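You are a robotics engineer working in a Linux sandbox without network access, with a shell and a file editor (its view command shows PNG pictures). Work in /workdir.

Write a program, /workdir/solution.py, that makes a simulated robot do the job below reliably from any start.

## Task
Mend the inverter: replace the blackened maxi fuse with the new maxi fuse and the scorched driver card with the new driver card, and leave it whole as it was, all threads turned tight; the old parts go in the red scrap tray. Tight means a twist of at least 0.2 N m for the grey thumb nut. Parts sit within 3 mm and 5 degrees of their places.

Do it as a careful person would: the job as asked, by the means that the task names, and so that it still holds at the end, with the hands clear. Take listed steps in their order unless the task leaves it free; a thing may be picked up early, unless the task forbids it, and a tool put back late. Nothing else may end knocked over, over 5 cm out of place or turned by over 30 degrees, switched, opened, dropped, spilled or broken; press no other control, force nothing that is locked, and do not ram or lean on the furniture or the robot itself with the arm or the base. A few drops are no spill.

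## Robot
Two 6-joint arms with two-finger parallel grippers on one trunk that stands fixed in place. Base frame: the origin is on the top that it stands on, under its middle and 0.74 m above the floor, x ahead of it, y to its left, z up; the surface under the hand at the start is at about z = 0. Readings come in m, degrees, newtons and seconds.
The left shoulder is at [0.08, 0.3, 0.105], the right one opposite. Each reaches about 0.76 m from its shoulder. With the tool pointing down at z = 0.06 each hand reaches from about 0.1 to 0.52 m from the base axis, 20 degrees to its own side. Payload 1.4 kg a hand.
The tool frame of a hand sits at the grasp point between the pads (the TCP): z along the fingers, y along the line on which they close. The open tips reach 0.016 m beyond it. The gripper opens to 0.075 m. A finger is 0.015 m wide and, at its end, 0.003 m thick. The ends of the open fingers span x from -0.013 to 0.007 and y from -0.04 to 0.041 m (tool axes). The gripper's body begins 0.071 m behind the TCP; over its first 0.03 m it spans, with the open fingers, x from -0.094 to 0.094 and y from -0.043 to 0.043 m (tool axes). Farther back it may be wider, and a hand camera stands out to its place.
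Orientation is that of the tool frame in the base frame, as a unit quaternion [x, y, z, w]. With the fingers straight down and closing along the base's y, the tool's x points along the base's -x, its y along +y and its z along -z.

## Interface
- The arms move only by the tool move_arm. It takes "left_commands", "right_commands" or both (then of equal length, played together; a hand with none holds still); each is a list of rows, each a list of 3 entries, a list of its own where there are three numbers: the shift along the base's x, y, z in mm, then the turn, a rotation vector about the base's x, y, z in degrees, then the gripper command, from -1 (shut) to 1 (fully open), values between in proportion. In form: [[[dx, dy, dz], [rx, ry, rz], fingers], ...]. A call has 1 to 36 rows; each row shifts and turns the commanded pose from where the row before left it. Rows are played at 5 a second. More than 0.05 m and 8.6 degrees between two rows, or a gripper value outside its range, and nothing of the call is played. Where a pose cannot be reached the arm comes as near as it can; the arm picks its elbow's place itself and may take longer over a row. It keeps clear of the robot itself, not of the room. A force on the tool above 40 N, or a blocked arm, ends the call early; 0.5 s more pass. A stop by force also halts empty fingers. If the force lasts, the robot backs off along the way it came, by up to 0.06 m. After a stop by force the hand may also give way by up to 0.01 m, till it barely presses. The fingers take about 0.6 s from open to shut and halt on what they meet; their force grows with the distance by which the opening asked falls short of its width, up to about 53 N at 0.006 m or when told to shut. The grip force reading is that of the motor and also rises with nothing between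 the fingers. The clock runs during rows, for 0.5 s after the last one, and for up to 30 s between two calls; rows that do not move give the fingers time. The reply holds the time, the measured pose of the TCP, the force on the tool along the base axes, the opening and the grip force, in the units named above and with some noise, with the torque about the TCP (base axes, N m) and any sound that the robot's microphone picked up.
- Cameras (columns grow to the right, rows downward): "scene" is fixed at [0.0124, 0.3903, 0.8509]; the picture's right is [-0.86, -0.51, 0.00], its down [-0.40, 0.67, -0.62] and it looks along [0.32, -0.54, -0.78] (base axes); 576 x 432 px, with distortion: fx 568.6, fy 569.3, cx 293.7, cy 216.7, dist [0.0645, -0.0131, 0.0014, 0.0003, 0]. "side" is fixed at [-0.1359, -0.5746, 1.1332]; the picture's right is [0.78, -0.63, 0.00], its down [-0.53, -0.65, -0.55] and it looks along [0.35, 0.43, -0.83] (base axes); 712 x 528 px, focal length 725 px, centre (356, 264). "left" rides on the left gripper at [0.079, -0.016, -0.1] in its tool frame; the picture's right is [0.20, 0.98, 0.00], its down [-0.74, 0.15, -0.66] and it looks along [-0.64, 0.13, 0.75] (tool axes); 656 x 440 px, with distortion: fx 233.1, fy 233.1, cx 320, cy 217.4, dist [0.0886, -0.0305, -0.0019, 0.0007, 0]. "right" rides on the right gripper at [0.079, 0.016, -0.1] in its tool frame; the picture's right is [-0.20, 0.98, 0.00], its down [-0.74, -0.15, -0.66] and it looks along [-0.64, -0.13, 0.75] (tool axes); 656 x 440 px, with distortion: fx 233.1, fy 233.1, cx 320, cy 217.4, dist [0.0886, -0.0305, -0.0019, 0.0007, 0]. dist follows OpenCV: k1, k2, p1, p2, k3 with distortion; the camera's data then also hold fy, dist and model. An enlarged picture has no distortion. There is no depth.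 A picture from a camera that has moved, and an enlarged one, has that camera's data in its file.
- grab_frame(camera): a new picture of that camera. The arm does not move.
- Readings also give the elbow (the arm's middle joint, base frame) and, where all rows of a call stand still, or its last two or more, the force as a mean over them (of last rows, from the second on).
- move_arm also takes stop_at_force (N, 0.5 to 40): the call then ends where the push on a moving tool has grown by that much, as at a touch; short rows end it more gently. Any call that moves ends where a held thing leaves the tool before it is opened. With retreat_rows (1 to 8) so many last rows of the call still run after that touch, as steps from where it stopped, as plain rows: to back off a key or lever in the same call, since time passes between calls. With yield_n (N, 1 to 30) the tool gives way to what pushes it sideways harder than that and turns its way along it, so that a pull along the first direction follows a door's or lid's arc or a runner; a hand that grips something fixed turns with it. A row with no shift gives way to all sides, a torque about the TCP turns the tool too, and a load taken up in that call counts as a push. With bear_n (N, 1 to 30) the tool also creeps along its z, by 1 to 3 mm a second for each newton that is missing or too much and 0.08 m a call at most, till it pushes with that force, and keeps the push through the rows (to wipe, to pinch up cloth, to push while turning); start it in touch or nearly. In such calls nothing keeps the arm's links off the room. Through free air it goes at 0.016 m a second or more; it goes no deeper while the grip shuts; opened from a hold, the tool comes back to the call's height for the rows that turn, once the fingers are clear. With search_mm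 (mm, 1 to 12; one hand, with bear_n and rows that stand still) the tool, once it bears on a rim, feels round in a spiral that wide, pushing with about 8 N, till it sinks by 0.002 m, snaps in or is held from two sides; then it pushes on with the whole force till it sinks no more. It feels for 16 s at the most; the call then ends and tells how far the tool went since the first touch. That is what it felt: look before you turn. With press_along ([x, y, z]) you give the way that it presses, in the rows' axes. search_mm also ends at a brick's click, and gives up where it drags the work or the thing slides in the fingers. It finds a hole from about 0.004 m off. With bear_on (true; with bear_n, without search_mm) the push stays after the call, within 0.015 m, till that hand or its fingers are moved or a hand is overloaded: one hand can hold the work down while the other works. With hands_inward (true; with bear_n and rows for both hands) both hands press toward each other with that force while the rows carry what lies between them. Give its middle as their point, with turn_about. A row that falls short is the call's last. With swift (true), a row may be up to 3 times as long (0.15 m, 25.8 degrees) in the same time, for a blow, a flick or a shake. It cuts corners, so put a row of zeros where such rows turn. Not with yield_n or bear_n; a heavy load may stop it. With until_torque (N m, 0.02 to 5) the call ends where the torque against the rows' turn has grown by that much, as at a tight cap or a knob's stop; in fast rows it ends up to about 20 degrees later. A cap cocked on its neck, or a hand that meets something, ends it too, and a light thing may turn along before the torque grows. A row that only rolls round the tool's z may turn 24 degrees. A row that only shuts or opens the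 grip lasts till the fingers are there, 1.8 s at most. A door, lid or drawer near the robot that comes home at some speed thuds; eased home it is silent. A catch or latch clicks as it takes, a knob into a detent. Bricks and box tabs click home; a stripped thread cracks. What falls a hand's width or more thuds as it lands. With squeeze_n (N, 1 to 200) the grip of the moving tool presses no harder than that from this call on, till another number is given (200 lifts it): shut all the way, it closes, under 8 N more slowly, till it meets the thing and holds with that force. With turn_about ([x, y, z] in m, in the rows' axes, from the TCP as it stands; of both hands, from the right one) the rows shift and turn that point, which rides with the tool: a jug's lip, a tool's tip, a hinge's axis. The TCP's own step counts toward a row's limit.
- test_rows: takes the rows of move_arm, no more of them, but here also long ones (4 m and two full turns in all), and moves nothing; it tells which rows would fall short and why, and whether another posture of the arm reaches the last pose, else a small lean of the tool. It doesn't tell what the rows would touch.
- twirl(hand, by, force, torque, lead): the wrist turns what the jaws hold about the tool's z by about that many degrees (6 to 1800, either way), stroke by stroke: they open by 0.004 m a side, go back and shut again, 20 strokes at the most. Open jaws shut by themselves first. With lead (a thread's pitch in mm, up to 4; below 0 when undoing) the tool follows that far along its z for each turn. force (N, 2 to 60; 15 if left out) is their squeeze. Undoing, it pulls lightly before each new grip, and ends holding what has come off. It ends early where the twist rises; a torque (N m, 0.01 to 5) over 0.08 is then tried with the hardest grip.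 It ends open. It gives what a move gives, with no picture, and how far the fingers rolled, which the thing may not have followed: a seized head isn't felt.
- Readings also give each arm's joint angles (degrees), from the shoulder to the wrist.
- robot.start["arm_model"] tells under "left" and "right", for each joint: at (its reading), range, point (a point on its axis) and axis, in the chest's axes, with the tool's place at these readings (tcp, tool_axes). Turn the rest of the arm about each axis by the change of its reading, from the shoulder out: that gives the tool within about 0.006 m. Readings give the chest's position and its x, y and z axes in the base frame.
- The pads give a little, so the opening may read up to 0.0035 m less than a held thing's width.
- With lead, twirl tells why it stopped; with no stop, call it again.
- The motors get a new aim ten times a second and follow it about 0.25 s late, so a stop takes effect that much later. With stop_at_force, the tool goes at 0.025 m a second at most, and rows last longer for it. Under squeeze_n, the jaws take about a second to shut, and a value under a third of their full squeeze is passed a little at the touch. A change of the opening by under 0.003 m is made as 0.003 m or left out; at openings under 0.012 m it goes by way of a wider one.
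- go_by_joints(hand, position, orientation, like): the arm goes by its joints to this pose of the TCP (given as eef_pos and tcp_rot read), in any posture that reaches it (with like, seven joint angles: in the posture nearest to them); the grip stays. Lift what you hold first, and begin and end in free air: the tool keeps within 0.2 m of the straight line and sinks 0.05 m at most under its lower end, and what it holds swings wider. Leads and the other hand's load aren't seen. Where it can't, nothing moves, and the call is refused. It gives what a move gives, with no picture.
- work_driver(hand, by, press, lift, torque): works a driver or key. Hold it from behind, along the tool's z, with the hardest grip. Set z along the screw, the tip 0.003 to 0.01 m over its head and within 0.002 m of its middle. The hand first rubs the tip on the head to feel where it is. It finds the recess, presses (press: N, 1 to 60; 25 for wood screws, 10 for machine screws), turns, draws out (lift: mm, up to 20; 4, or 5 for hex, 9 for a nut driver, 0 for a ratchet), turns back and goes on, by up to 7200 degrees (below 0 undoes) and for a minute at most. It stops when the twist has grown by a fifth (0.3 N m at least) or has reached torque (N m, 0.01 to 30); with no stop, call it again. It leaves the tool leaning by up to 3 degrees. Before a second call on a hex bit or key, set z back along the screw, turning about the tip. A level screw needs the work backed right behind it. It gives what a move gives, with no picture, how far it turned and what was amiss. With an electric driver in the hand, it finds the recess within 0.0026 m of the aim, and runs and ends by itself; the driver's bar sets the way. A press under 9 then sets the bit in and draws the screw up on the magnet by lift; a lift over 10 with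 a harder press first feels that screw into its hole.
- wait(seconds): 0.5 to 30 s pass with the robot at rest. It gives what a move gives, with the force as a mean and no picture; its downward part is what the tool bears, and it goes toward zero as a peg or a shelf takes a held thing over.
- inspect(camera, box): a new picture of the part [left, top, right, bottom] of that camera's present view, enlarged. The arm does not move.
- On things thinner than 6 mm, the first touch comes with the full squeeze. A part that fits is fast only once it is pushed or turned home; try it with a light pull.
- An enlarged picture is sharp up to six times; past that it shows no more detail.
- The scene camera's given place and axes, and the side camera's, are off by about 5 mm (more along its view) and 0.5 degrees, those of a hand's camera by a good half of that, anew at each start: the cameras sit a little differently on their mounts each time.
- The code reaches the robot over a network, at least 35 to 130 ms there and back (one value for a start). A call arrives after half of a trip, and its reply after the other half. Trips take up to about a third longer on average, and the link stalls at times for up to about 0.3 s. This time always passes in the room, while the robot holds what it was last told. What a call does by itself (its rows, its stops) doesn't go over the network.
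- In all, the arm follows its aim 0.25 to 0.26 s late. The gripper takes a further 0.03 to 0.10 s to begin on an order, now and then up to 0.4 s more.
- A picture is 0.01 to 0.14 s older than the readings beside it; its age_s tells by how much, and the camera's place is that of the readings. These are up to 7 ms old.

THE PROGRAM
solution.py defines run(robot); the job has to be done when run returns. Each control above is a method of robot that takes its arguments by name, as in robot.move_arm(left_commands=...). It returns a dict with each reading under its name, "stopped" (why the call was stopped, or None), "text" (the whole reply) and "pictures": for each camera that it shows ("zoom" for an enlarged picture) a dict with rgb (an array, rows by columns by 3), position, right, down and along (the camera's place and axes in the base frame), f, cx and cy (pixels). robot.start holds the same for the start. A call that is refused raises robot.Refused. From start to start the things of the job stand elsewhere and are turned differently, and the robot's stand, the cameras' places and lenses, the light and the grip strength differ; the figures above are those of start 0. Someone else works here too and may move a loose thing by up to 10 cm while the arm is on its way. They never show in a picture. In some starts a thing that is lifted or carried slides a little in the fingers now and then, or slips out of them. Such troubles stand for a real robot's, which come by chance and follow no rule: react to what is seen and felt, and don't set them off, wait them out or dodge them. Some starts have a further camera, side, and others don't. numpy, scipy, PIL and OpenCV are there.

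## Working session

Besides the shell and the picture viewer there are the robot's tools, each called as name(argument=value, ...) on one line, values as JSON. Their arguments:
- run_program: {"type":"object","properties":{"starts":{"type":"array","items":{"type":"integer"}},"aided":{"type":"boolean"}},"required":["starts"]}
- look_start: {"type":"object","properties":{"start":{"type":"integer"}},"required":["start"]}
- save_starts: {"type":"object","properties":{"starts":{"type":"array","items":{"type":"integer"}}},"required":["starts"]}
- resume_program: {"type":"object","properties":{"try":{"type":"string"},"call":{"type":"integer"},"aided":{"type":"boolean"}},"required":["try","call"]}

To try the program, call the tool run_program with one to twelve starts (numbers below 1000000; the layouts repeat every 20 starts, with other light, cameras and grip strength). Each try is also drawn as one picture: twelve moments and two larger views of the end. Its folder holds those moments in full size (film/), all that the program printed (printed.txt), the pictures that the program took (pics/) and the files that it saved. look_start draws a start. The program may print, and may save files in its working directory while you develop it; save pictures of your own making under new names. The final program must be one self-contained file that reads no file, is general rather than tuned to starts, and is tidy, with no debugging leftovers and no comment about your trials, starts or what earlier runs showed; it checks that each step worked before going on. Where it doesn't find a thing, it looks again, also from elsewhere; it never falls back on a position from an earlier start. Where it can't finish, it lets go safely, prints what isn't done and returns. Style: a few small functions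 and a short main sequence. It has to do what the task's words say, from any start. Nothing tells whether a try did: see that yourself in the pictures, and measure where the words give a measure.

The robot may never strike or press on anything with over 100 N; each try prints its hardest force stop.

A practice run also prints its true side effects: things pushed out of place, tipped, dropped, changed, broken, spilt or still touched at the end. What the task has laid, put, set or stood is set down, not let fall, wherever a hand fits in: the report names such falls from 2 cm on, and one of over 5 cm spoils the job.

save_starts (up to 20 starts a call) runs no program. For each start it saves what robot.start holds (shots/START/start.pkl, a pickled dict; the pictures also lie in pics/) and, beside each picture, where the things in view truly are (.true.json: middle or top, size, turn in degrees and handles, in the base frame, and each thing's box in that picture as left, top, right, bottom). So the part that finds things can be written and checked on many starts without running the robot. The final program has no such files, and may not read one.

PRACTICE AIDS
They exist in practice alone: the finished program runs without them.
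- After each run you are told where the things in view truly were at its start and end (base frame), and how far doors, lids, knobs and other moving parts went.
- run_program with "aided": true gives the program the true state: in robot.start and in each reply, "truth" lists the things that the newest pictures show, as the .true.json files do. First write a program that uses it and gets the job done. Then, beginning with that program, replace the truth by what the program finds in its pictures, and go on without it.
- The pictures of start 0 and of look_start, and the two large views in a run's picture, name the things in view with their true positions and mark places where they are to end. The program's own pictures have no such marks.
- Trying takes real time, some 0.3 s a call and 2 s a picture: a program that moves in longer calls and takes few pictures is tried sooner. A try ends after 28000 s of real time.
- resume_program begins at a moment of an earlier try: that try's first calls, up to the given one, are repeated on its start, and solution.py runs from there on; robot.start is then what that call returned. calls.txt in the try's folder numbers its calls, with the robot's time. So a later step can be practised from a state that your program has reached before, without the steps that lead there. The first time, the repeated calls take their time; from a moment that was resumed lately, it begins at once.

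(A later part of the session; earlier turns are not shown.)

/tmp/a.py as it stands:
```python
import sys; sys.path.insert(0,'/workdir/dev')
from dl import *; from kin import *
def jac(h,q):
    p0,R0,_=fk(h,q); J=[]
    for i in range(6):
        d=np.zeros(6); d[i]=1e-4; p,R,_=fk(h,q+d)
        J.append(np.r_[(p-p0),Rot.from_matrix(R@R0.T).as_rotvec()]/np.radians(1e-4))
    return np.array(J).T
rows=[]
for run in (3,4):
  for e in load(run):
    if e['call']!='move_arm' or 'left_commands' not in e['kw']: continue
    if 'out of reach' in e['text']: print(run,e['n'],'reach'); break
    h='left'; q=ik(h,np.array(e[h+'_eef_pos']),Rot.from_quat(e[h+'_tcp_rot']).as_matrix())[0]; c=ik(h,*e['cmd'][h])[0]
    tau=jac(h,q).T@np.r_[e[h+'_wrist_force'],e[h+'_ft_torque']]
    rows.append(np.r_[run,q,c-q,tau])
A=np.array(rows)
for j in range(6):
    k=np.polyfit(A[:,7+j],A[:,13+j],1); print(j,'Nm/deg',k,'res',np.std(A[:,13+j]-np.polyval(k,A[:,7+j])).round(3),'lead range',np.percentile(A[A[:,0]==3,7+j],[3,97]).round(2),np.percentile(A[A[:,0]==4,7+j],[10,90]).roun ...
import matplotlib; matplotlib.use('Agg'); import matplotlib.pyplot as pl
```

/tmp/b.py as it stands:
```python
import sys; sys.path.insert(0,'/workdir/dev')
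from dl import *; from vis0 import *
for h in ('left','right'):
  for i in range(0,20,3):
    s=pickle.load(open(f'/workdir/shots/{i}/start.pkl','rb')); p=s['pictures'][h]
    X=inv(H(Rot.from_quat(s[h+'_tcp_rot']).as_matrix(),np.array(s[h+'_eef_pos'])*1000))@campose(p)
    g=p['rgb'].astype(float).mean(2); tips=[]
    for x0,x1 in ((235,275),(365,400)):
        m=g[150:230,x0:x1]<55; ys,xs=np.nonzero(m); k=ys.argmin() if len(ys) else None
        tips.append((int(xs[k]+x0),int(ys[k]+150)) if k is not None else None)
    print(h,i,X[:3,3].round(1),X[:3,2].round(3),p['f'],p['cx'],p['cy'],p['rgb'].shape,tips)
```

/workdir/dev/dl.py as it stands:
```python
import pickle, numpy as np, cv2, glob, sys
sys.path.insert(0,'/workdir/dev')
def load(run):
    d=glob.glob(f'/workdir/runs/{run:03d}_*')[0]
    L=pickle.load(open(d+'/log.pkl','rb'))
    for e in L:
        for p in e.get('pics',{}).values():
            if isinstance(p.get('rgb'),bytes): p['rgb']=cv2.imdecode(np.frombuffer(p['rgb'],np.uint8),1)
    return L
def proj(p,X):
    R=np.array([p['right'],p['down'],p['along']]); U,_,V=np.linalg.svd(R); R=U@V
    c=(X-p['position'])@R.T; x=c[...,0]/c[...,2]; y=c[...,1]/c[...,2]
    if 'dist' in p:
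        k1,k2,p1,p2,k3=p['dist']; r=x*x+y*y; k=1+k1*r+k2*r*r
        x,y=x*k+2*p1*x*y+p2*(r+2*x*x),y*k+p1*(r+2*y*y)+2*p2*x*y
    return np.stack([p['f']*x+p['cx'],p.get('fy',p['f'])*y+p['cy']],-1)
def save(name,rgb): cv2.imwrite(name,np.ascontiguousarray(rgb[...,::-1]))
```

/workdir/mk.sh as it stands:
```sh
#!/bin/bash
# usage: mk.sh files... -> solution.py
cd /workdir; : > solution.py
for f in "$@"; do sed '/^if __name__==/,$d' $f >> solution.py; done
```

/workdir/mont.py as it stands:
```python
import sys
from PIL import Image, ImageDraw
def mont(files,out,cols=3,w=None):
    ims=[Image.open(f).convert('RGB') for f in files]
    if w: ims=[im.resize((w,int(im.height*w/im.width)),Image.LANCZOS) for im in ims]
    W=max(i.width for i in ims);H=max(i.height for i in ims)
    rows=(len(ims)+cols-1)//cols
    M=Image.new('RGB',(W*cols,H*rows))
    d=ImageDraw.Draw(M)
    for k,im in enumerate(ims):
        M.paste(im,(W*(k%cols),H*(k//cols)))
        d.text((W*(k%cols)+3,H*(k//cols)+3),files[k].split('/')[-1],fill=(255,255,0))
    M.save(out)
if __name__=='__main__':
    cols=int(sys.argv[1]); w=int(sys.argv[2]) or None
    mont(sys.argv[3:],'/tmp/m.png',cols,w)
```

```bash
cd /workdir
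cat > dev/core.py <<'E'
import cv2
import numpy as np
from scipy.spatial.transform import Rotation

# ---------------------------------------------------------------- geometry (mm, degrees)

X, Y, Z = np.eye(3)


def turn(vector):
    return cv2.Rodrigues(np.radians(np.array(vector, float)))[0]


def angles(rotation):
    return np.degrees(Rotation.from_matrix(rotation).as_rotvec())


def pose(place=(0, 0, 0), rotation=np.eye(3)):
    result = np.eye(4)
    result[:3, :3], result[:3, 3] = rotation, place
    return result


def twist(six):
    return pose(six[:3], turn(six[3:]))


def untwist(frame):
    return np.r_[frame[:3, 3], angles(frame[:3, :3])]


def inv(frame):
    return pose(-frame[:3, :3].T @ frame[:3, 3], frame[:3, :3].T)


def apply(frame, points):
    return np.asarray(points, float) @ frame[:3, :3].T + frame[:3, 3]


def shifted(frame, by):
    return pose(frame[:3, 3] + by, frame[:3, :3])


def tool(place, yaw=0, pitch=0):
    """Fingers down with the camera behind them, leaned forward by pitch, then headed along yaw."""
    return pose(place, turn(Z * yaw) @ turn(Y * (180 - pitch)))


def heading(vector):
    return np.degrees(np.arctan2(vector[1], vector[0]))


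def wrap(angle, period=360):
    return (angle + period / 2) % period - period / 2


norm = np.linalg.norm

# ---------------------------------------------------------------- the arm's kinematics

LOW = np.array([-148, -88, 2, -88, 2, -118.])
HIGH = np.array([173, 118, 175, 88, 178, 118.])
UPPER_ARM, FOREARM, WRIST, TOOL = 264., np.array([245., 0, 60]), 74., np.array([44, 0, 166.4])
DEAD_BAND = np.array([.5, .6, .7, .8, .8, .8])


def forward(side, q):
    """Tool pose in the frame of the arm's foot; side is 1 for the right arm and -1 for the left."""
    rotation = turn(Z * side * q[0])
    place = rotation @ (20 * X)
    for pitch, link in ((q[1], UPPER_ARM * Z), (q[2] - 90, FOREARM), (q[3], WRIST * X)):
        rotation = rotation @ turn(Y * pitch)
        place = place + rotation @ link
    rotation = rotation @ turn(Z * side * (90 - q[4])) @ turn(X * side * q[5]) @ turn(Y * 90)
    return pose(place + rotation @ TOOL, rotation)


def inverse(side, frame):
    """Joint angles for a tool pose; beyond the arm's length the elbow is put outside its range."""
    wrist = apply(frame, -TOOL)
    yaw = heading(wrist)
    local = turn(-Z * yaw) @ frame[:3, :3]
    pitch = np.degrees(np.arctan2(-local[2, 2], local[0, 2]))
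    bend = np.degrees(np.arcsin(np.clip(local[1, 2], -1, 1)))
    joint = np.array([norm(wrist[:2]) - 20, 0, wrist[2]]) - turn(Y * pitch) @ (WRIST * X)
    cosine = (UPPER_ARM ** 2 + joint @ joint - FOREARM @ FOREARM) / (2 * UPPER_ARM * norm(joint))
    shoulder = np.degrees(np.arctan2(joint[0], joint[2]) - np.arccos(np.clip(cosine, -1, 1)))
    fore = joint - turn(Y * shoulder) @ (UPPER_ARM * Z)
    slope = np.degrees(np.arctan2(FOREARM[2], FOREARM[0]) - np.arctan2(fore[2], fore[0]))
    rest = (turn(Y * pitch) @ turn(Z * bend)).T @ local
    elbow = slope - shoulder + 90 - 1000 * max(0, abs(cosine) - 1)
    return np.array([side * yaw, shoulder, elbow, wrap(pitch - slope), 90 - side * bend, side * heading(rest[1:, 1])])


def margin(q):
    return min((q - LOW).min(), (HIGH - q).min())

# ---------------------------------------------------------------- pictures


class Picture:
    def __init__(self, data):
        self.rgb = data['rgb'].astype(np.float32)
        self.size = np.array(self.rgb.shape[1::-1])
        self.focal = np.array([data['f'], data.get('fy', data['f'])])
        self.centre = np.array([data['cx'], data['cy']])
        self.dist = np.array(data.get('dist', np.zeros(5)), float)
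        axes = Rotation.from_matrix(np.array([data['right'], data['down'], data['along']]).T)
        self.frame = pose(1000 * np.array(data['position']), axes.as_matrix())

    def pixels(self, local):
        depth = np.maximum(local[..., 2], 1e-3)
        x, y = np.clip(local[..., 0] / depth, -3, 3), np.clip(local[..., 1] / depth, -3, 3)
        k1, k2, p1, p2 = self.dist[:4]
        r = np.minimum(x * x + y * y, 3)
        k = 1 + k1 * r + k2 * r * r
        return np.stack([x * k + 2 * p1 * x * y + p2 * (r + 2 * x * x),
                         y * k + 2 * p2 * x * y + p1 * (r + 2 * y * y)], -1) * self.focal + self.centre

    def project(self, points):
        return self.pixels(apply(inv(self.frame), points))

    def inside(self, pixels, border=3):
        return ((pixels > border) & (pixels < self.size - 1 - border)).all(-1)

    def rays(self, pixels):
        flat = (np.reshape(pixels, (-1, 1, 2)).astype(float) - self.centre) / self.focal
        flat = cv2.undistortPoints(flat, np.eye(3), self.dist)[:, 0]
        return np.c_[flat, np.ones(len(flat))]

    def on_level(self, pixels, height):
        rays = self.rays(pixels) @ self.frame[:3, :3].T
        return self.frame[:3, 3] + rays * ((height - self.frame[2, 3]) / rays[:, 2])[:, None]


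def sample(image, pixels):
    pixels = pixels.astype(np.float32)
    return cv2.remap(image, pixels[..., 0], pixels[..., 1], cv2.INTER_LINEAR)


def blur(image, sigma):
    return cv2.GaussianBlur(image, (0, 0), sigma)

# ---------------------------------------------------------------- fitting wire models to pictures


def line(start, end, step=2., trim=0.):
    """Points along a line, each with the line's direction."""
    start, end = np.array(start, float), np.array(end, float)
    length = norm(end - start)
    count = max(1, int((length - 2 * trim) / step))
    along = trim + (np.arange(count) + .5) * (length - 2 * trim) / count
    return np.c_[start + along[:, None] * (end - start) / length, np.tile((end - start) / length, (count, 1))]


def rectangle(x0, x1, y0, y1, z, step=2., trim=0.):
    corners = [(x0, y0, z), (x1, y0, z), (x1, y1, z), (x0, y1, z)]
    return np.vstack([line(corners[k - 1], corners[k], step, trim) for k in range(4)])


def circle(centre, radius, count=24):
    angle = np.arange(count) * 2 * np.pi / count
    return np.c_[centre + radius * np.c_[np.cos(angle), np.sin(angle), 0 * angle],
                 -np.sin(angle), np.cos(angle), 0 * angle]


def outline(picture, view, wires):
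    """Where the wires fall in the picture, their normals there, and which are in view."""
    local = apply(view, wires[:, :3])
    pixels = picture.pixels(local)
    along = picture.pixels(local + .3 * wires[:, 3:6] @ view[:3, :3].T) - pixels
    along /= norm(along, axis=1, keepdims=True) + 1e-9
    seen = picture.inside(pixels) & (local[:, 2] > 20) & (norm(local[:, :2], axis=1) < 1.7 * local[:, 2])
    return pixels, along[:, ::-1] * [-1, 1], seen


def peaks(profile, offsets, least):
    """Offset of each row's best peak, nearer ones preferred, and whether it is strong enough."""
    rows = np.arange(len(profile))
    best = np.argmax(profile * (1 - .4 * abs(offsets) / offsets[-1]), 1)
    inner = np.clip(best, 2, len(offsets) - 3)
    before, peak, after = profile[rows, inner - 2], profile[rows, inner], profile[rows, inner + 2]
    fine = np.clip((before - after) / np.minimum(before - 2 * peak + after, -1e-6), -2, 2)
    return offsets[inner] + fine * (offsets[1] - offsets[0]), (best == inner) & (peak > least) & (before * after > 0)


def fit(picture, start, spread, match, reaches, noise=.5):
    """Refine a model's pose in the camera frame. spread is the covariance of a twist in the model's axes.

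    match(view, reach) gives model points, the pixels that they were found at, and the normals there.
    Returns the twist, its covariance and the number of points that agree.
    """
    prior, change = np.linalg.inv(spread), np.zeros(6)
    for reach in reaches:
        points, found, normals = match(start @ twist(change), reach)
        scale = max(reach / 5, noise)

        def misses(six):
            return ((picture.pixels(apply(start @ twist(six), points)) - found) * normals).sum(1)

        for _ in range(4):
            miss = misses(change)
            slopes = np.stack([(misses(change + 1e-3 * unit) - miss) / 1e-3 for unit in np.eye(6)], 1)
            weights = 1 / (scale * (1 + (miss / scale) ** 2)) ** 2
            information = slopes.T @ (slopes * weights[:, None]) + prior
            change = change - np.linalg.solve(information, slopes.T @ (weights * miss) + prior @ change)
    return change, np.linalg.inv(information), int((abs(miss) < 1.5 * scale).sum())


BOARD_LINES = np.vstack(
    [rectangle(*sides, 8, 4, 6) for sides in ((-110, 210, -380, 380), (-80, 56, 142, 348), (86, 190, 167, 323),
                                             (-20, 84, -287, -143), (-79, -45, -273, -137))]
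    + [circle((118, y, 8), 15) for y in (-84, -28, 28, 84)])


def painted_lines(picture):
    """How much each pixel looks like a light line on the blue board."""
    smooth = blur(picture.rgb, .6)
    width = 2 * int(picture.focal[0] / 75) + 1
    ground = cv2.morphologyEx(smooth, cv2.MORPH_OPEN, np.ones((width, width), np.uint8))
    red, green, blue = ground.transpose(2, 0, 1) + 1
    board = (red < .93 * green) & (red > .5 * green) & (blue > .98 * green) & (blue < 1.35 * green) & (green > 45)
    return (smooth[..., 0] - red + 1) / (green + 20) * cv2.dilate(board.astype(np.uint8), None)


def match_board(picture, lines, origin):
    wires = BOARD_LINES.copy()
    wires[:, :3], wires[:, 3:] = apply(origin, wires[:, :3]), wires[:, 3:] @ origin[:3, :3].T
    border = (abs(BOARD_LINES[:, 0] - 50) == 160) | (abs(BOARD_LINES[:, 1]) == 380)

    def match(view, reach):
        pixels, normals, seen = outline(picture, view, wires)
        aside = picture.pixels(apply(view, wires[:, :3] + np.cross(wires[:, 3:], origin[:3, 2]))) - pixels
        if reach < 4:
            seen &= abs((aside * normals).sum(1)) > np.where(border, .75, .35)
        offsets = np.arange(-reach, reach + .1, .5)
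        offset, strong = peaks(sample(lines, pixels[:, None] + normals[:, None] * offsets[:, None]), offsets, .07)
        return wires[seen & strong, :3], (pixels + normals * offset[:, None])[seen & strong], normals[seen & strong]
    return match


def likely_turns(picture, lines, span):
    """Turns of the camera that lay the board's lines best on those in the picture."""
    nearness = np.exp(-cv2.distanceTransform((lines < .12).astype(np.uint8), cv2.DIST_L2, 3) ** 2 / 18)
    view = inv(picture.frame)
    local = apply(view, BOARD_LINES[outline(picture, view, BOARD_LINES)[2], :3][::3])
    steps = np.arange(-span, span + .1)
    turns = Rotation.from_rotvec(np.stack(np.meshgrid(steps, steps, steps[::2]), -1).reshape(-1, 3), degrees=True)
    score = sample(nearness, picture.pixels(local @ turns.as_matrix())).sum(1)
    return [pose(rotation=turns[k].as_matrix()) for k in np.argsort(-score)[:6]]

# ---------------------------------------------------------------- a hand


class Failed(Exception):
    """A step that did not work."""


class Hand:
    """One arm, moved by true poses in the inverter's frame.

    The motors' readings are mapped to true poses by a Kalman filter that each picture of the board updates. Its
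    state is the joints' offsets, a twist at the foot, a twist at the tool, and a local twist that fades with travel.
    """
    SPREAD = np.r_[[2.5] * 6, 10, 10, 5, 1, 1, 1.5, 3, 3, 4, .5, .5, .5, 1.2, 1.2, 1.2, .25, .25, .25]

    def __init__(self, robot, name):
        self.robot, self.name, self.side = robot, name, 1 if name == 'right' else -1
        self.foot = pose((60, -300 * self.side, 105))
        self.placed = self.foot
        self.errors, self.doubt = np.zeros(24), np.diag(self.SPREAD ** 2)
        self.lead, self.grip, self.q = np.zeros(6), 1., None
        self.read(robot.start)
        self.lens = Picture(robot.start['pictures'][name])
        self.mount = inv(self.foot @ forward(self.side, self.q)) @ self.lens.frame

    def read(self, reply):
        self.reply = reply
        reading = pose(1000 * np.array(reply[self.name + '_eef_pos']),
                       Rotation.from_quat(reply[self.name + '_tcp_rot']).as_matrix())
        before, self.q = self.q, inverse(self.side, inv(self.foot) @ reading)
        self.width = 1000 * reply[self.name + '_width']
        self.force = np.array(reply[self.name + '_wrist_force'])
        self.torque = np.array(reply[self.name + '_ft_torque'])
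        if before is not None:
            keep = np.r_[np.ones(18), np.full(6, np.exp(-norm(self.q - before) / 120))]
            self.errors = self.errors * keep
            self.doubt = self.doubt * np.outer(keep, keep) + np.diag((1 - keep ** 2) * self.SPREAD ** 2)

    def true(self, q=None, errors=None):
        q, errors = self.q if q is None else q, self.errors if errors is None else errors
        arm = forward(self.side, q + errors[:6])
        return self.placed @ twist(errors[6:12]) @ arm @ twist(errors[12:18] + errors[18:])

    def joints(self, frame):
        arm = inv(self.placed @ twist(self.errors[6:12])) @ frame @ inv(twist(self.errors[12:18] + self.errors[18:]))
        return inverse(self.side, arm) - self.errors[:6]

    @property
    def place(self):
        return self.true()[:3, 3]

    # ---- moving

    def rows(self, path):
        """Rows that draw the joints along a path, each command leading by the joint's dead band."""
        frames, lead, last = [forward(self.side, self.q + self.lead)], self.lead, self.q
        for q in path:
            lead = np.clip(lead + 12 * (q - last), -DEAD_BAND, DEAD_BAND)
            frames.append(forward(self.side, np.clip(q + lead, LOW, HIGH)))
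            last = q
        self.aim = last + lead
        rows = []
        for before, after in zip(frames, frames[1:]):
            shift, rotation = after[:3, 3] - before[:3, 3], angles(after[:3, :3] @ before[:3, :3].T)
            parts = int(max(norm(shift) / 48, norm(rotation) / 8.4)) + 1
            rows += [[(shift / parts).tolist(), (rotation / parts).tolist(), self.grip]] * parts
        return rows

    def play(self, rows, **options):
        before = self.q
        for first in range(0, len(rows), 36):
            self.read(self.robot.move_arm(**{self.name + '_commands': rows[first:first + 36]}, **options))
            if self.reply['stopped']:
                break
        self.lead = np.clip(self.aim - self.q, -DEAD_BAND, DEAD_BAND)
        return self.reply['stopped']

    def swing(self, frame, step=7.):
        """Travel through free air, joint by joint."""
        goal = np.clip(self.joints(frame), LOW + 2, HIGH - 2)
        count = int(max(abs(goal - self.q).max() / step, norm(frame[:3, 3] - self.place) / (5 * step))) + 1
        return self.play(self.rows(np.linspace(self.q, goal, count + 1)[1:]))

    def glide(self, frame, step=10., **options):
        """Move in a straight line, by about step mm a row."""
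        start = self.true()
        shift, rotation = frame[:3, 3] - start[:3, 3], angles(frame[:3, :3] @ start[:3, :3].T)
        count = int(max(norm(shift), 2 * norm(rotation)) / step) + 1
        parts = np.arange(1, count + 1) / count
        path = [self.joints(pose(start[:3, 3] + part * shift, turn(part * rotation) @ start[:3, :3])) for part in parts]
        return self.play(self.rows(path), **options)

    def nudge(self, shift):
        """Shift the tool a little by the three big joints alone."""
        slopes = np.stack([self.true(self.q + .1 * unit)[:3, 3] - self.place for unit in np.eye(6)[:3]], 1) / .1
        return self.play(self.rows([self.q + np.r_[np.linalg.solve(slopes, shift), 0, 0, 0]]))

    def settle(self, frame, within=.4, square=.6):
        for _ in range(10):
            if norm(angles(frame[:3, :3] @ self.true()[:3, :3].T)) > square:
                self.glide(frame)
            elif norm(frame[:3, 3] - self.place) > within:
                self.nudge(frame[:3, 3] - self.place)
            else:
                return True
        return False

    def jaws(self, width, squeeze=200):
        self.grip, self.aim = float(np.clip(width / 37.5 - 1, -1, 1)), self.q + self.lead
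        self.play([[[0, 0, 0], [0, 0, 0], self.grip]] * 2, squeeze_n=squeeze)

    # ---- seeing

    def picture(self, box=None):
        reply = self.robot.grab_frame(camera=self.name) if box is None else self.robot.inspect(camera=self.name, box=box)
        picture = Picture(next(iter(reply['pictures'].values())))
        picture.frame = self.true() @ self.mount
        return picture

    def zoom(self, point, radius):
        """An enlarged picture of what lies within radius of a point."""
        self.lens.frame = self.true() @ self.mount
        half = np.clip(radius * self.lens.focal[0] / apply(inv(self.lens.frame), point)[2], 36, 215)
        half = half * self.lens.size / self.lens.size[1]
        middle = np.clip(self.lens.project(point), half, self.lens.size - half)
        return self.picture([int(value) for value in np.r_[middle - half, middle + half]])

    def learn(self, change, covariance, slopes):
        """Take in a tool twist that a picture gave."""
        spread = slopes @ self.doubt @ slopes.T
        gain = self.doubt @ slopes.T @ np.linalg.inv(spread)
        wanted = self.true() @ twist(change)
        for _ in range(3):
            self.errors = self.errors + gain @ untwist(inv(self.true()) @ wanted)
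        self.doubt = self.doubt - gain @ (spread - covariance) @ gain.T

    def slopes(self):
        back = inv(self.true())
        return np.stack([untwist(back @ self.true(errors=self.errors + .01 * unit)) for unit in np.eye(24)], 1) / .01

    def locate(self):
        """Find the hand's true pose from the board's lines; returns the picture."""
        picture, slopes = self.picture(), self.slopes()
        lines, spread = painted_lines(picture), slopes @ self.doubt @ slopes.T
        starts = [np.eye(4)] + (likely_turns(picture, lines, 8) if spread[3:, 3:].trace() > 2 else [])
        fits = []
        for start in starts:
            frame = picture.frame @ start @ inv(self.mount)
            change, covariance, count = fit(picture, inv(self.mount), spread, match_board(picture, lines, inv(frame)),
                                            (8, 5, 3, 2))
            fits.append((count, frame @ inv(twist(change)), covariance))
        self.count, frame, covariance = max(fits, key=lambda entry: entry[0])
        self.surprise = untwist(inv(self.true()) @ frame)
        if self.count > 60:
            self.learn(self.surprise, covariance, slopes)
        picture.frame = self.true() @ self.mount
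        return picture
E
cat > dev/dbg.py <<'E'

# ---- development only
import pickle, time
np.set_printoptions(precision=2, suppress=True, linewidth=200)
LOG = []
HANDS = {}
class Spy:
    def __init__(s, robot):
        s._r = robot; s.start = robot.start; s.Refused = robot.Refused; s.n = 0; s.tag = ''; s.last = robot.start
    def __getattr__(s, name):
        def call(**kw):
            r = getattr(s._r, name)(**kw); s.n += 1
            if 'time' in r: s.last = r
            e = {k: v for k, v in r.items() if k != 'pictures'}
            e['pics'] = {c: dict(p, rgb=cv2.imencode('.png', p['rgb'])[1].tobytes()) for c, p in r.get('pictures', {}).items()}
            e.update(call=name, kw=kw, n=s.n, tag=s.tag, hands={k: dict(true=h.true(), mount=h.mount, q=h.q, width=h.width, errors=h.errors, lead=h.lead) for k, h in HANDS.items()})
            LOG.append(e)
            return r
        return call
def extra(r):
    return [l for l in r['text'].split('\n') if not l.startswith(('time', 'left_', 'right_', 'chest')) and 'allow a turn' not in l]
def show(h, note='', target=None):
    T = h.true(); s = f'{h.robot.n} {note} {h.name[0]} p{T[:3,3]} z{np.degrees(T[:2,2])}'
    if target is not None: s += f' e{(T[:3,3]-target[:3,3])} {angles(T[:3,:3]@target[:3,:3].T)}'
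    print(s, 'F', h.force, 'T', h.torque, 'w %.1f' % h.width, h.reply[h.name+'_finger_force'], h.reply['stopped'] or '', extra(h.reply) or '')
def thing(robot, name):
    return [t for t in robot.last['truth'] if t['name'] == name]
def dump(robot):
    pickle.dump(LOG, open('log.pkl', 'wb'))
    pickle.dump({k: {a: b for a, b in h.__dict__.items() if a not in ('robot', 'lens', 'reply')} for k, h in HANDS.items()}, open('hands.pkl', 'wb'))
def setup(robot):
    robot = Spy(robot)
    c = np.array(thing(robot, 'inverter chassis')[0]['centre']) * 1000 - [0, 6, 0]
    world = pose((round(c[0] / 25) * 25, round(c[1] / 25) * 25, 0))
    for n in ('left', 'right'):
        h = HANDS[n] = Hand(robot, n); h.placed = inv(world) @ h.foot
    return robot, HANDS['left'], HANDS['right']
def look(h, note='fix'):
    p = h.locate(); print(h.robot.n, note, h.name[0], h.count, h.surprise); return p
E
cat > dev/e3.py <<'E'
def run(robot):
    robot,L,R=setup(robot)
    try:
        for h,P in ((L,(-20,230,110)),(R,(-20,-300,110))):
            look(h)
            T=tool(P,0,0); h.swing(T); look(h); n=robot.n; h.settle(T); show(h,'settle %d'%(robot.n-n),T); look(h)
            for w in (75,40,10):
                h.jaws(w); robot.tag='tips'; h.picture([232,140,408,258]); robot.tag=''
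            h.jaws(75)
            if h is L:
                rng=np.random.default_rng(0)
                for k in range(8):
                    T=shifted(tool(P,0,0),rng.normal(0,(8,2)[k%2],3)); n=robot.n
                    h.glide(T); e=h.place-T[:3,3]; h.settle(T,.3); print('first',e,'calls',robot.n-n,'end',h.place-T[:3,3]); look(h)
    finally: dump(robot)
E
./mk.sh dev/core.py dev/dbg.py dev/e3.py; python3 - <<'E'
import sys; sys.path.insert(0,'/workdir/dev')
from core import *
rng=np.random.default_rng(0)
for k in range(3):
    q=rng.uniform([-60,0,30,-60,40,-100],[60,60,140,60,140,100]); s=[1,-1][k%2]
    print(abs(q-inverse(s,forward(s,q))).max())
import pickle
class Rb: start=pickle.load(open('/workdir/shots/0/start.pkl','rb'))
h=Hand(Rb,'left'); print(h.q,h.mount,h.joints(tool((397,294,120))))
E
```

```text
6.394884621840902e-14
2.842170943040401e-14
1.4210854715202004e-14
[ 0.62030689 24.8324425  75.4445456  80.05725744 89.30778078  0.96206141] [[ 2.02018292e-01 -7.38342792e-01 -6.43458259e-01  7.82986935e+01]
 [ 9.79381749e-01  1.52294014e-01  1.32732526e-01 -1.55476052e+01]
 [-7.26280710e-06 -6.57005674e-01  7.53885631e-01 -1.00950218e+02]
 [ 0.00000000e+00  0.00000000e+00  0.00000000e+00  1.00000000e+00]] [ 0.90222116 24.44725671 75.88847308 79.66427021 90.          0.90222116]
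```

run_program(starts=[12,5,4], aided=true)

```text
start 12: the program ran to its end; ended at 106 s after 132 calls; force stops 0; side effects: none; picture: runs/005_start12/film.png
truly, at the start (base frame, m): inverter guard middle [0.325, 0.0, 0.069], turned -90.0 degrees; inverter cover middle [0.325, 0.0, 0.067], turned -90.0 degrees; new maxi fuse middle [0.219, -0.121, 0.013], turned -131.0 degrees; new driver card middle [0.282, -0.303, 0.012], turned 90.0 degrees; grey thumb nut middle [0.274, 0.086, 0.088], turned -90.0 degrees; grey thumb nut middle [0.376, 0.086, 0.088], turned -90.0 degrees; grey thumb nut middle [0.273, -0.086, 0.088], turned -90.0 degrees; grey thumb nut middle [0.376, -0.086, 0.088], turned -90.0 degrees; inv scrap top [0.357, -0.215, 0.012], turned -90.0 degrees; red scrap tray middle [0.357, -0.215, 0.021], turned -90.0 degrees; inverter chassis middle [0.325, 0.006, 0.048], turned -90.0 degrees; repair kit board middle [0.375, 0.0, 0.011], turned -90.0 degrees; inverter leaflet middle [0.643, 0.0, 0.133], turned -90.0 degrees
truly, at the end (base frame, m): inverter guard middle [0.325, 0.0, 0.069], turned -90.0 degrees; inverter cover middle [0.325, 0.0, 0.067], turned -90.0 degrees; new maxi fuse middle [0.219, -0.121, 0.013], turned -131.0 degrees; new driver card middle [0.282, -0.303, 0.012], turned 90.0 degrees; grey thumb nut middle [0.274, 0.086, 0.088], turned -90.0 degrees; grey thumb nut middle [0.376, 0.086, 0.088], turned -90.0 degrees; grey thumb nut middle [0.273, -0.086, 0.088], turned -90.0 degrees; grey thumb nut middle [0.376, -0.086, 0.088], turned -90.0 degrees; inv scrap top [0.357, -0.215, 0.012], turned -90.0 degrees; red scrap tray middle [0.357, -0.215, 0.021], turned -90.0 degrees; inverter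 chassis middle [0.325, 0.006, 0.048], turned -90.0 degrees; repair kit board middle [0.375, 0.0, 0.011], turned -90.0 degrees; inverter leaflet middle [0.643, 0.0, 0.133], turned -90.0 degrees
1 fix l 216 [-0.86  2.14  4.25 -0.99 -0.43  3.05]
3 fix l 293 [-1.14  0.15  1.07 -0.14 -0.18 -0.78]
13 settle 10 l p[-19.28 229.1  110.56] z[-0.08  0.19] e[ 0.72 -0.9   0.56] [ 0.19  0.08 -0.  ] F [3.2 1.1 1.4] T [-0.07 -0.04 -0.06] w 75.0 0.2  
14 fix l 288 [-0.14  0.09 -0.54  0.06 -0.06  0.39]
first [-1.89  1.07 -2.15] calls 11 end [-0.5  -0.16  0.14]
33 fix l 287 [ 0.31 -0.61  0.15 -0.01  0.01  0.41]
first [2.49 0.23 2.81] calls 11 end [ 1.11 -0.03 -0.15]
45 fix l 291 [-0.35  0.66 -0.04  0.08 -0.08 -0.29]
first [ 0.33 -0.08 -0.48] calls 11 end [ 0.44 -0.28  0.44]
57 fix l 276 [ 0.2   0.01 -0.08 -0.04  0.08  0.05]
first [ 1.72 -1.19  0.85] calls 5 end [-0.16 -0.16 -0.02]
63 fix l 274 [ 0.64  0.13  0.43  0.02  0.18 -0.09]
first [-0.76 -1.31  0.57] calls 11 end [ 0.67 -0.52  0.92]
75 fix l 273 [-0.86 -0.25 -0.42  0.07 -0.2  -0.01]
first [-0.58  0.07 -0.61] calls 11 end [ 0.12 -0.13 -0.38]
87 fix l 286 [ 0.69  0.45  0.2  -0.11  0.21  0.07]
first [-1.74  0.15 -0.07] calls 11 end [-0.63  1.56  1.2 ]
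99 fix l 283 [-0.29 -1.38 -0.2   0.18 -0.15  0.2 ]
first [-3.33  0.15 -0.16] calls 11 end [-0.45 -0.14 -0.93]
111 fix l 291 [ 0.1   1.43  0.25 -0.25  0.13 -0.17]
112 fix r 98 [-3.26  0.11 -4.09  1.04  0.46  3.29]
114 fix r 177 [ 1.61 -1.76  1.2  -0.07 -0.74 -0.29]
124 settle 10 r p[ -20.9  -300.88  111.9 ] z[ 0.   -0.05] e[-0.9  -0.88  1.9 ] [-0.05 -0.    0.45] F [-5.6 -0.7 -2.9] T [ 0.03 -0.04 -0.07] w 75.0 0.0  
125 fix r 166 [ 0.18 -0.91 -0.58 -0.08  0.03  0.25]

start 5: the program ran to its end; ended at 114 s after 138 calls; force stops 0; side effects: none; picture: runs/005_start5/film.png
truly, at the start (base frame, m): inverter guard middle [0.325, 0.05, 0.069], turned -90.0 degrees; inverter cover middle [0.325, 0.05, 0.067], turned -90.0 degrees; new maxi fuse middle [0.123, -0.098, 0.005], turned 88.0 degrees; new driver card middle [0.234, -0.247, 0.012], turned 167.0 degrees; grey thumb nut middle [0.274, 0.136, 0.088], turned -90.0 degrees; grey thumb nut middle [0.376, 0.136, 0.088], turned -90.0 degrees; grey thumb nut middle [0.273, -0.036, 0.088], turned -90.0 degrees; grey thumb nut middle [0.376, -0.036, 0.088], turned -90.0 degrees; inv scrap top [0.357, -0.165, 0.012], turned -90.0 degrees; red scrap tray middle [0.357, -0.165, 0.021], turned -90.0 degrees; inverter chassis middle [0.325, 0.056, 0.048], turned -90.0 degrees; repair kit board middle [0.375, 0.05, 0.011], turned -90.0 degrees; inverter leaflet middle [0.643, 0.05, 0.133], turned -90.0 degrees
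truly, at the end (base frame, m): inverter guard middle [0.325, 0.05, 0.069], turned -90.0 degrees; inverter cover middle [0.325, 0.05, 0.067], turned -90.0 degrees; new maxi fuse middle [0.123, -0.098, 0.005], turned 88.0 degrees; new driver card middle [0.234, -0.247, 0.012], turned 167.0 degrees; grey thumb nut middle [0.274, 0.136, 0.088], turned -90.0 degrees; grey thumb nut middle [0.376, 0.136, 0.088], turned -90.0 degrees; grey thumb nut middle [0.273, -0.036, 0.088], turned -90.0 degrees; grey thumb nut middle [0.376, -0.036, 0.088], turned -90.0 degrees; inv scrap top [0.357, -0.165, 0.012], turned -90.0 degrees; red scrap tray middle [0.357, -0.165, 0.021], turned -90.0 degrees; inverter chassis middle [0.325, 0.056, 0.048], turned -90.0 degrees; repair kit board middle [0.375, 0.05, 0.011], turned -90.0 degrees; inverter leaflet middle [0.643, 0.05, 0.133], turned -90.0 degrees
1 fix l 226 [-5.97 -0.47  3.21 -0.46 -0.22  1.87]
3 fix l 268 [ 0.21  0.31  1.68 -0.02 -0.16 -0.36]
13 settle 10 l p[-20.07 229.74 110.86] z[ 0.64 -0.11] e[-0.07 -0.26  0.86] [-0.11 -0.64  0.33] F [ 4.  -1.3  1.9] T [ 0.06  0.04 -0.03] w 75.0 0.0  
14 fix l 251 [ 0.46 -0.54  0.23 -0.05  0.03  0.34]
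first [-1.12 -0.1   0.6 ] calls 11 end [0.08 0.4  0.33]
33 fix l 263 [ 0.46 -0.7   1.08  0.13  0.12  0.05]
first [-1.07 -0.1  -0.25] calls 11 end [-0.19 -0.38 -0.74]
45 fix l 268 [-1.03  1.3  -0.54 -0.09 -0.18 -0.21]
first [ 0.48  0.02 -1.05] calls 11 end [ 0.11  0.59 -0.13]
57 fix l 252 [-0.18 -0.82  0.25  0.06 -0.07  0.07]
first [1.67 0.83 1.63] calls 11 end [-0.07 -0.49 -0.28]
69 fix l 254 [ 0.82  0.72 -0.41 -0.01  0.08 -0.24]
first [ 0.03 -1.35  0.17] calls 11 end [0.29 0.24 0.09]
81 fix l 247 [-0.67 -1.11 -0.16  0.   -0.23  0.28]
first [1.39 0.49 0.19] calls 11 end [-0.86  0.04 -0.61]
93 fix l 259 [-0.27  0.1   0.05 -0.11 -0.01  0.11]
first [ 1.59 -0.97 -0.15] calls 11 end [ 2.09 -0.88  0.56]
105 fix l 258 [ 0.64  0.15  0.37  0.01  0.12 -0.15]
first [-0.17  0.5  -0.96] calls 11 end [1.61 0.27 1.45]
117 fix l 267 [-0.45 -0.47  0.03 -0.01 -0.04  0.12]
118 fix r 90 [ 0.15 -1.74 -7.2   2.55  4.31 -4.55]
120 fix r 177 [-1.25  0.14  4.94  0.2  -0.81  0.56]
130 settle 10 r p[ -20.52 -298.7   109.33] z[-0.56  0.26] e[-0.52  1.3  -0.67] [0.26 0.56 0.35] F [-1.6 -0.6  0.1] T [-0.08 -0.07 -0.02] w 75.0 0.1  
131 fix r 162 [ 1.45 -0.2  -0.55 -0.   -0.05 -0.2 ]

start 4: the program ran to its end; ended at 99 s after 138 calls; force stops 0; side effects: none; picture: runs/005_start4/film.png
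truly, at the start (base frame, m): inverter guard middle [0.325, 0.1, 0.069], turned -90.0 degrees; inverter cover middle [0.325, 0.1, 0.067], turned -90.0 degrees; new maxi fuse middle [0.151, -0.108, 0.005], turned -124.0 degrees; new driver card middle [0.128, -0.208, 0.004], turned 93.0 degrees; grey thumb nut middle [0.274, 0.186, 0.088], turned -90.0 degrees; grey thumb nut middle [0.376, 0.186, 0.088], turned -90.0 degrees; grey thumb nut middle [0.273, 0.014, 0.088], turned -90.0 degrees; grey thumb nut middle [0.376, 0.014, 0.088], turned -90.0 degrees; inv scrap top [0.349, -0.088, 0.012], turned -126.0 degrees; inverter chassis middle [0.325, 0.106, 0.048], turned -90.0 degrees; repair kit board middle [0.375, 0.1, 0.011], turned -90.0 degrees; red scrap tray middle [0.349, -0.088, 0.021], turned -126.0 degrees; inverter leaflet middle [0.643, 0.1, 0.133], turned -90.0 degrees
truly, at the end (base frame, m): inverter guard middle [0.325, 0.1, 0.069], turned -90.0 degrees; inverter cover middle [0.325, 0.1, 0.067], turned -90.0 degrees; new maxi fuse middle [0.151, -0.108, 0.005], turned -124.0 degrees; new driver card middle [0.128, -0.208, 0.004], turned 93.0 degrees; grey thumb nut middle [0.274, 0.186, 0.088], turned -90.0 degrees; grey thumb nut middle [0.376, 0.186, 0.088], turned -90.0 degrees; grey thumb nut middle [0.273, 0.014, 0.088], turned -90.0 degrees; grey thumb nut middle [0.376, 0.014, 0.088], turned -90.0 degrees; inv scrap top [0.349, -0.088, 0.012], turned -126.0 degrees; red scrap tray middle [0.349, -0.088, 0.021], turned -126.0 degrees; inverter chassis middle [0.325, 0.106, 0.048], turned -90.0 degrees; repair kit board middle [0.375, 0.1, 0.011], turned -90.0 degrees; inverter leaflet middle [0.643, 0.1, 0.133], turned -90.0 degrees
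1 fix l 261 [-0.38 -2.41 -2.23  0.11  2.08  2.25]
3 fix l 242 [ 0.96 -2.84  1.56  0.16  0.07 -0.01]
13 settle 10 l p[-20.38 230.03 109.8 ] z[-0.05 -0.02] e[-0.38  0.03 -0.2 ] [-0.02  0.05 -0.21] F [4.8 1.1 2.4] T [0.02 0.07 0.1 ] w 75.0 0.1  
14 fix l 249 [ 0.24  2.03 -0.09 -0.12  0.03 -0.22]
first [-2.58  0.7  -1.58] calls 11 end [ 0.04 -1.17 -0.3 ]
33 fix l 254 [ 0.12  0.31 -0.65 -0.02 -0.02 -0.07]
first [-0.02  0.84 -0.77] calls 11 end [0.01 0.13 0.05]
45 fix l 251 [-1.25 -1.18 -0.02  0.03 -0.05  0.31]
first [-1.42 -1.22 -0.37] calls 11 end [-1.55 -1.3   0.73]
57 fix l 247 [ 0.2   1.27 -0.16 -0.06 -0.   -0.14]
first [-0.92 -0.47 -0.43] calls 11 end [-0.25 -0.68  0.66]
69 fix l 260 [ 0.07 -0.49  0.64  0.16  0.1  -0.07]
first [-0.3   2.23  1.09] calls 11 end [ 0.82 -0.35  0.  ]
81 fix l 242 [ 0.03  0.25 -0.5   0.05 -0.15 -0.13]
first [ 1.44 -1.32  0.48] calls 11 end [-2.04 -1.48  0.55]
93 fix l 247 [ 0.31  0.33  0.04 -0.01  0.01 -0.02]
first [ 2.36 -0.44  0.64] calls 11 end [ 1.87  0.38 -0.07]
105 fix l 244 [ 0.04 -1.22  0.12 -0.02  0.16  0.32]
first [-1.13  0.09 -1.37] calls 11 end [ 1.16 -0.86 -1.32]
117 fix l 254 [ 0.28  1.58  0.35 -0.11  0.08 -0.22]
118 fix r 67 [ 4.96  2.04 -8.72 -0.09 -0.3   1.19]
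120 fix r 165 [-0.46  2.85  1.88  0.75 -0.14  0.13]
130 settle 10 r p[ -19.07 -300.35  109.86] z[-0.13  0.18] e[ 0.93 -0.35 -0.14] [ 0.18  0.13 -0.37] F [2.5 3.1 1.7] T [-0.08  0.04  0.07] w 75.0 0.1  
131 fix r 151 [ 0.15  0.21  0.65  0.05 -0.01 -0.2 ]
```

```bash
cd /workdir; cat >> dev/dl.py <<'E'
def loadd(d):
    d=glob.glob(f'/workdir/runs/{d}*')[0]
    L=pickle.load(open(d+'/log.pkl','rb'))
    for e in L:
        for p in e.get('pics',{}).values():
            p['rgb']=cv2.imdecode(np.frombuffer(p['rgb'],np.uint8),1)
    return L
np.set_printoptions(precision=2, suppress=True, linewidth=200)
E
cat > /tmp/a.py <<'E'
import sys; sys.path.insert(0,'/workdir/dev')
from dl import *; from core import *
L=loadd('005_start4'); h='left'; foot=pose((60,300,105)); C=None; out=[]
for e in L:
    if e['call']!='move_arm' or h+'_commands' not in e['kw']: continue
    T=inv(foot)@pose(np.array(e[h+'_eef_pos'])*1000,Rotation.from_quat(e[h+'_tcp_rot']).as_matrix())
    if C is None: C=T.copy()
    else:
        for r in e['kw'][h+'_commands']: C=pose(C[:3,3]+r[0],turn(r[1])@C[:3,:3])
    out.append((e['n'],inverse(-1,C),inverse(-1,T),np.array(e[h+'_joint angles'])[[0,1,3,4,5,6]],T[:3,3]))
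for a,b in zip(out[36:],out[37:66]):
    print(b[0],'dc',b[1]-a[1],'dq',b[2]-a[2],'lead',b[1]-b[2],'dj',b[3]-a[3])
E
python3 /tmp/a.py
```

```text
46 dc [-1.9   2.32 -2.26 -2.7   1.7  -1.51] dq [-1.29  1.73 -0.37 -1.64  0.39 -1.18] lead [ 0.2   1.67 -2.15  0.81  0.24  0.22] dj [-1.3  1.7 -0.3 -1.7  0.4 -1.2]
47 dc [-0.23  0.22 -0.35  0.01  0.   -0.  ] dq [-0.6   0.22 -0.48 -0.21  0.04 -0.26] lead [ 0.56  1.67 -2.02  1.02  0.21  0.47] dj [-0.6  0.3 -0.5 -0.2  0.  -0.2]
48 dc [ 1.08 -1.39  1.6  -0.03 -0.    0.01] dq [ 0.42  0.09 -0.12 -0.22  0.21  0.19] lead [ 1.22  0.19 -0.29  1.21 -0.01  0.3 ] dj [ 0.3 -0.1  0.  -0.2  0.2  0. ]
49 dc [-1.12  0.4   0.24  1.51 -1.66  1.55] dq [-0.43  0.03  0.01  0.7  -0.37  0.27] lead [ 0.53  0.56 -0.06  2.03 -1.3   1.58] dj [-0.3  0.   0.   0.6 -0.3  0.4]
50 dc [ 0.94  0.96 -0.17 -0.   -0.01  0.  ] dq [ 0.37 -0.08  0.16  0.17 -0.19  0.26] lead [ 1.1   1.6  -0.39  1.85 -1.12  1.32] dj [ 0.3  0.1  0.1  0.3 -0.1  0.3]
51 dc [-1.19  0.38 -1.43  0.03  0.01 -0.02] dq [-0.49  0.52 -0.07  0.12  0.06 -0.14] lead [ 0.4   1.47 -1.75  1.77 -1.17  1.44] dj [-0.4  0.4 -0.1  0.1  0.  -0.1]
52 dc [ 1.26 -1.48  0.32 -1.51  1.67 -1.54] dq [ 0.35 -0.1  -0.03 -0.37  0.28 -0.35] lead [ 1.31  0.09 -1.41  0.62  0.22  0.25] dj [ 0.3  0.   0.  -0.4  0.3 -0.4]
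53 dc [ 0.18 -0.26 -0.02  0.    0.    0.  ] dq [ 0.19  0.06 -0.12 -0.31  0.19 -0.05] lead [ 1.3  -0.23 -1.31  0.94  0.04  0.3 ] dj [ 0.2  0.  -0.1 -0.4  0.1 -0.1]
54 dc [ 0.14 -0.64  1.27 -0.01 -0.01  0.01] dq [ 0.12 -0.51 -0.03 -0.03 -0.07 -0.11] lead [ 1.32 -0.36 -0.01  0.96  0.1   0.42] dj [ 0.1 -0.6  0.   0.   0.  -0.1]
55 dc [-1.23  1.25  0.32  1.43 -1.67  1.55] dq [-0.37  0.01  0.15  0.43 -0.16  0.32] lead [ 0.46  0.88  0.16  1.97 -1.41  1.65] dj [-0.4  0.1  0.1  0.5 -0.2  0.4]
56 dc [ 1.03  0.28 -1.26  0.02  0.01  0.  ] dq [ 0.31 -0.05  0.09  0.21 -0.07  0.43] lead [ 1.18  1.22 -1.2   1.78 -1.33  1.23] dj [0.4 0.  0.  0.2 0.  0.4]
58 dc [ 1.67 -4.13  3.36  0.99 -0.14  1.56] dq [ 1.47 -2.83  2.05  0.92 -0.18  1.01] lead [ 1.38 -0.09  0.12  1.86 -1.29  1.77] dj [ 1.4 -2.9  2.2  0.9 -0.2  1. ]
59 dc [-1.11  1.19 -1.59  0.02  0.01 -0.03] dq [-0.38  0.05  0.1  -0.03 -0.11  0.19] lead [ 0.65  1.05 -1.57  1.91 -1.18  1.54] dj [-0.3  0.1  0.   0.  -0.1  0.2]
60 dc [ 1.12 -1.27 -0.24 -1.51  1.67 -1.55] dq [ 0.37 -0.02 -0.16 -0.3   0.19 -0.09] lead [ 1.4  -0.2  -1.65  0.7   0.31  0.08] dj [ 0.3 -0.1 -0.1 -0.4  0.2 -0.1]
61 dc [-0.41 -0.3   1.55 -0.02 -0.02  0.01] dq [-0.01 -0.3   0.14 -0.42  0.05 -0.24] lead [ 1.   -0.2  -0.24  1.1   0.23  0.33] dj [ 0.  -0.1  0.  -0.3  0.  -0.3]
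62 dc [ 0.47 -0.43  0.38 -0.    0.    0.01] dq [ 0.1  -0.47  0.01 -0.01  0.07 -0.02] lead [ 1.37 -0.16  0.12  1.11  0.16  0.36] dj [ 0.1 -0.6  0.1  0.   0.   0. ]
63 dc [-0.83  1.73 -1.45  1.54 -0.84  1.44] dq [-0.21  0.23 -0.    0.69  0.09  0.25] lead [ 0.75  1.34 -1.33  1.97 -0.77  1.55] dj [-0.2  0.2  0.1  0.6  0.1  0.2]
64 dc [ 0.86  0.55 -0.26  0.   -0.    0.  ] dq [ 0.32  0.45 -0.06  0.19 -0.05  0.21] lead [ 1.29  1.44 -1.52  1.78 -0.72  1.34] dj [0.3 0.4 0.  0.2 0.  0.3]
65 dc [-1.09  0.26 -0.34  0.    0.   -0.01] dq [-0.33  0.31 -0.1  -0.1   0.01  0.01] lead [ 0.53  1.39 -1.76  1.88 -0.72  1.32] dj [-0.3  0.4 -0.3  0.   0.  -0.1]
66 dc [ 1.02 -1.5   0.46 -1.57 -0.68 -1.58] dq [ 0.3  -0.07 -0.12 -0.49 -0.18 -0.38] lead [ 1.25 -0.05 -1.18  0.79 -1.22  0.12] dj [ 0.3 -0.1  0.  -0.6 -0.1 -0.3]
67 dc [-1.03 -0.61  1.2  -0.01 -0.01  0.01] dq [-0.32 -0.3  -0.05 -0.1  -0.17 -0.32] lead [ 0.55 -0.36  0.07  0.88 -1.06  0.45] dj [-0.4 -0.3  0.  -0.2 -0.2 -0.2]
68 dc [1.04 0.   0.22 1.59 1.55 1.62] dq [ 0.37 -0.11  0.17  0.49  0.3   0.36] lead [ 1.22 -0.25  0.12  1.98  0.19  1.71] dj [ 0.4 -0.1  0.1  0.6  0.2  0.3]
70 dc [-1.28 -3.4   5.57 -3.81  0.21 -1.92] dq [-0.84 -3.14  5.21 -1.99  0.32 -0.85] lead [ 0.78 -0.52  0.49  0.16  0.07  0.64] dj [-0.8 -3.2  5.3 -2.1  0.4 -0.9]
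71 dc [ 1.25  1.52  0.01 -0.02 -0.03 -0.  ] dq [ 0.51 -0.06  0.34 -0.75  0.07 -0.18] lead [ 1.52  1.07  0.15  0.88 -0.03  0.81] dj [ 0.5  0.   0.2 -0.6  0.1 -0.2]
72 dc [-1.22 -0.94  0.17  1.15 -1.64  1.55] dq [-0.28 -0.1   0.13  0.21 -0.09  0.52] lead [ 0.59  0.23  0.19  1.81 -1.59  1.84] dj [-0.3  0.   0.1  0.2 -0.2  0.4]
73 dc [ 1.21 -0.51  0.23  0.    0.01  0.02] dq [ 0.32 -0.19  0.46 -0.02 -0.19  0.32] lead [ 1.48 -0.1  -0.04  1.84 -1.39  1.54] dj [ 0.4 -0.2  0.4  0.  -0.1  0.6]
74 dc [-1.24  0.3  -1.26  0.03  0.02 -0.03] dq [-0.34  0.03 -0.1   0.08 -0.12  0.12] lead [ 0.58  0.17 -1.19  1.79 -1.26  1.39] dj [-0.5  0.   0.   0.1 -0.2 -0.1]
75 dc [-0.12  0.92 -0.4  -0.   -0.01 -0.01] dq [-0.11 -0.    0.07 -0.07 -0.    0.01] lead [ 0.56  1.1  -1.67  1.85 -1.26  1.37] dj [-0.1  0.   0.   0.   0.   0. ]
76 dc [ 0.92  0.04 -0.45  0.    0.01 -0.  ] dq [ 0.38  0.09 -0.33  0.13 -0.    0.03] lead [ 1.1   1.05 -1.78  1.73 -1.25  1.33] dj [ 0.4  0.1 -0.2  0.   0.   0.1]
```

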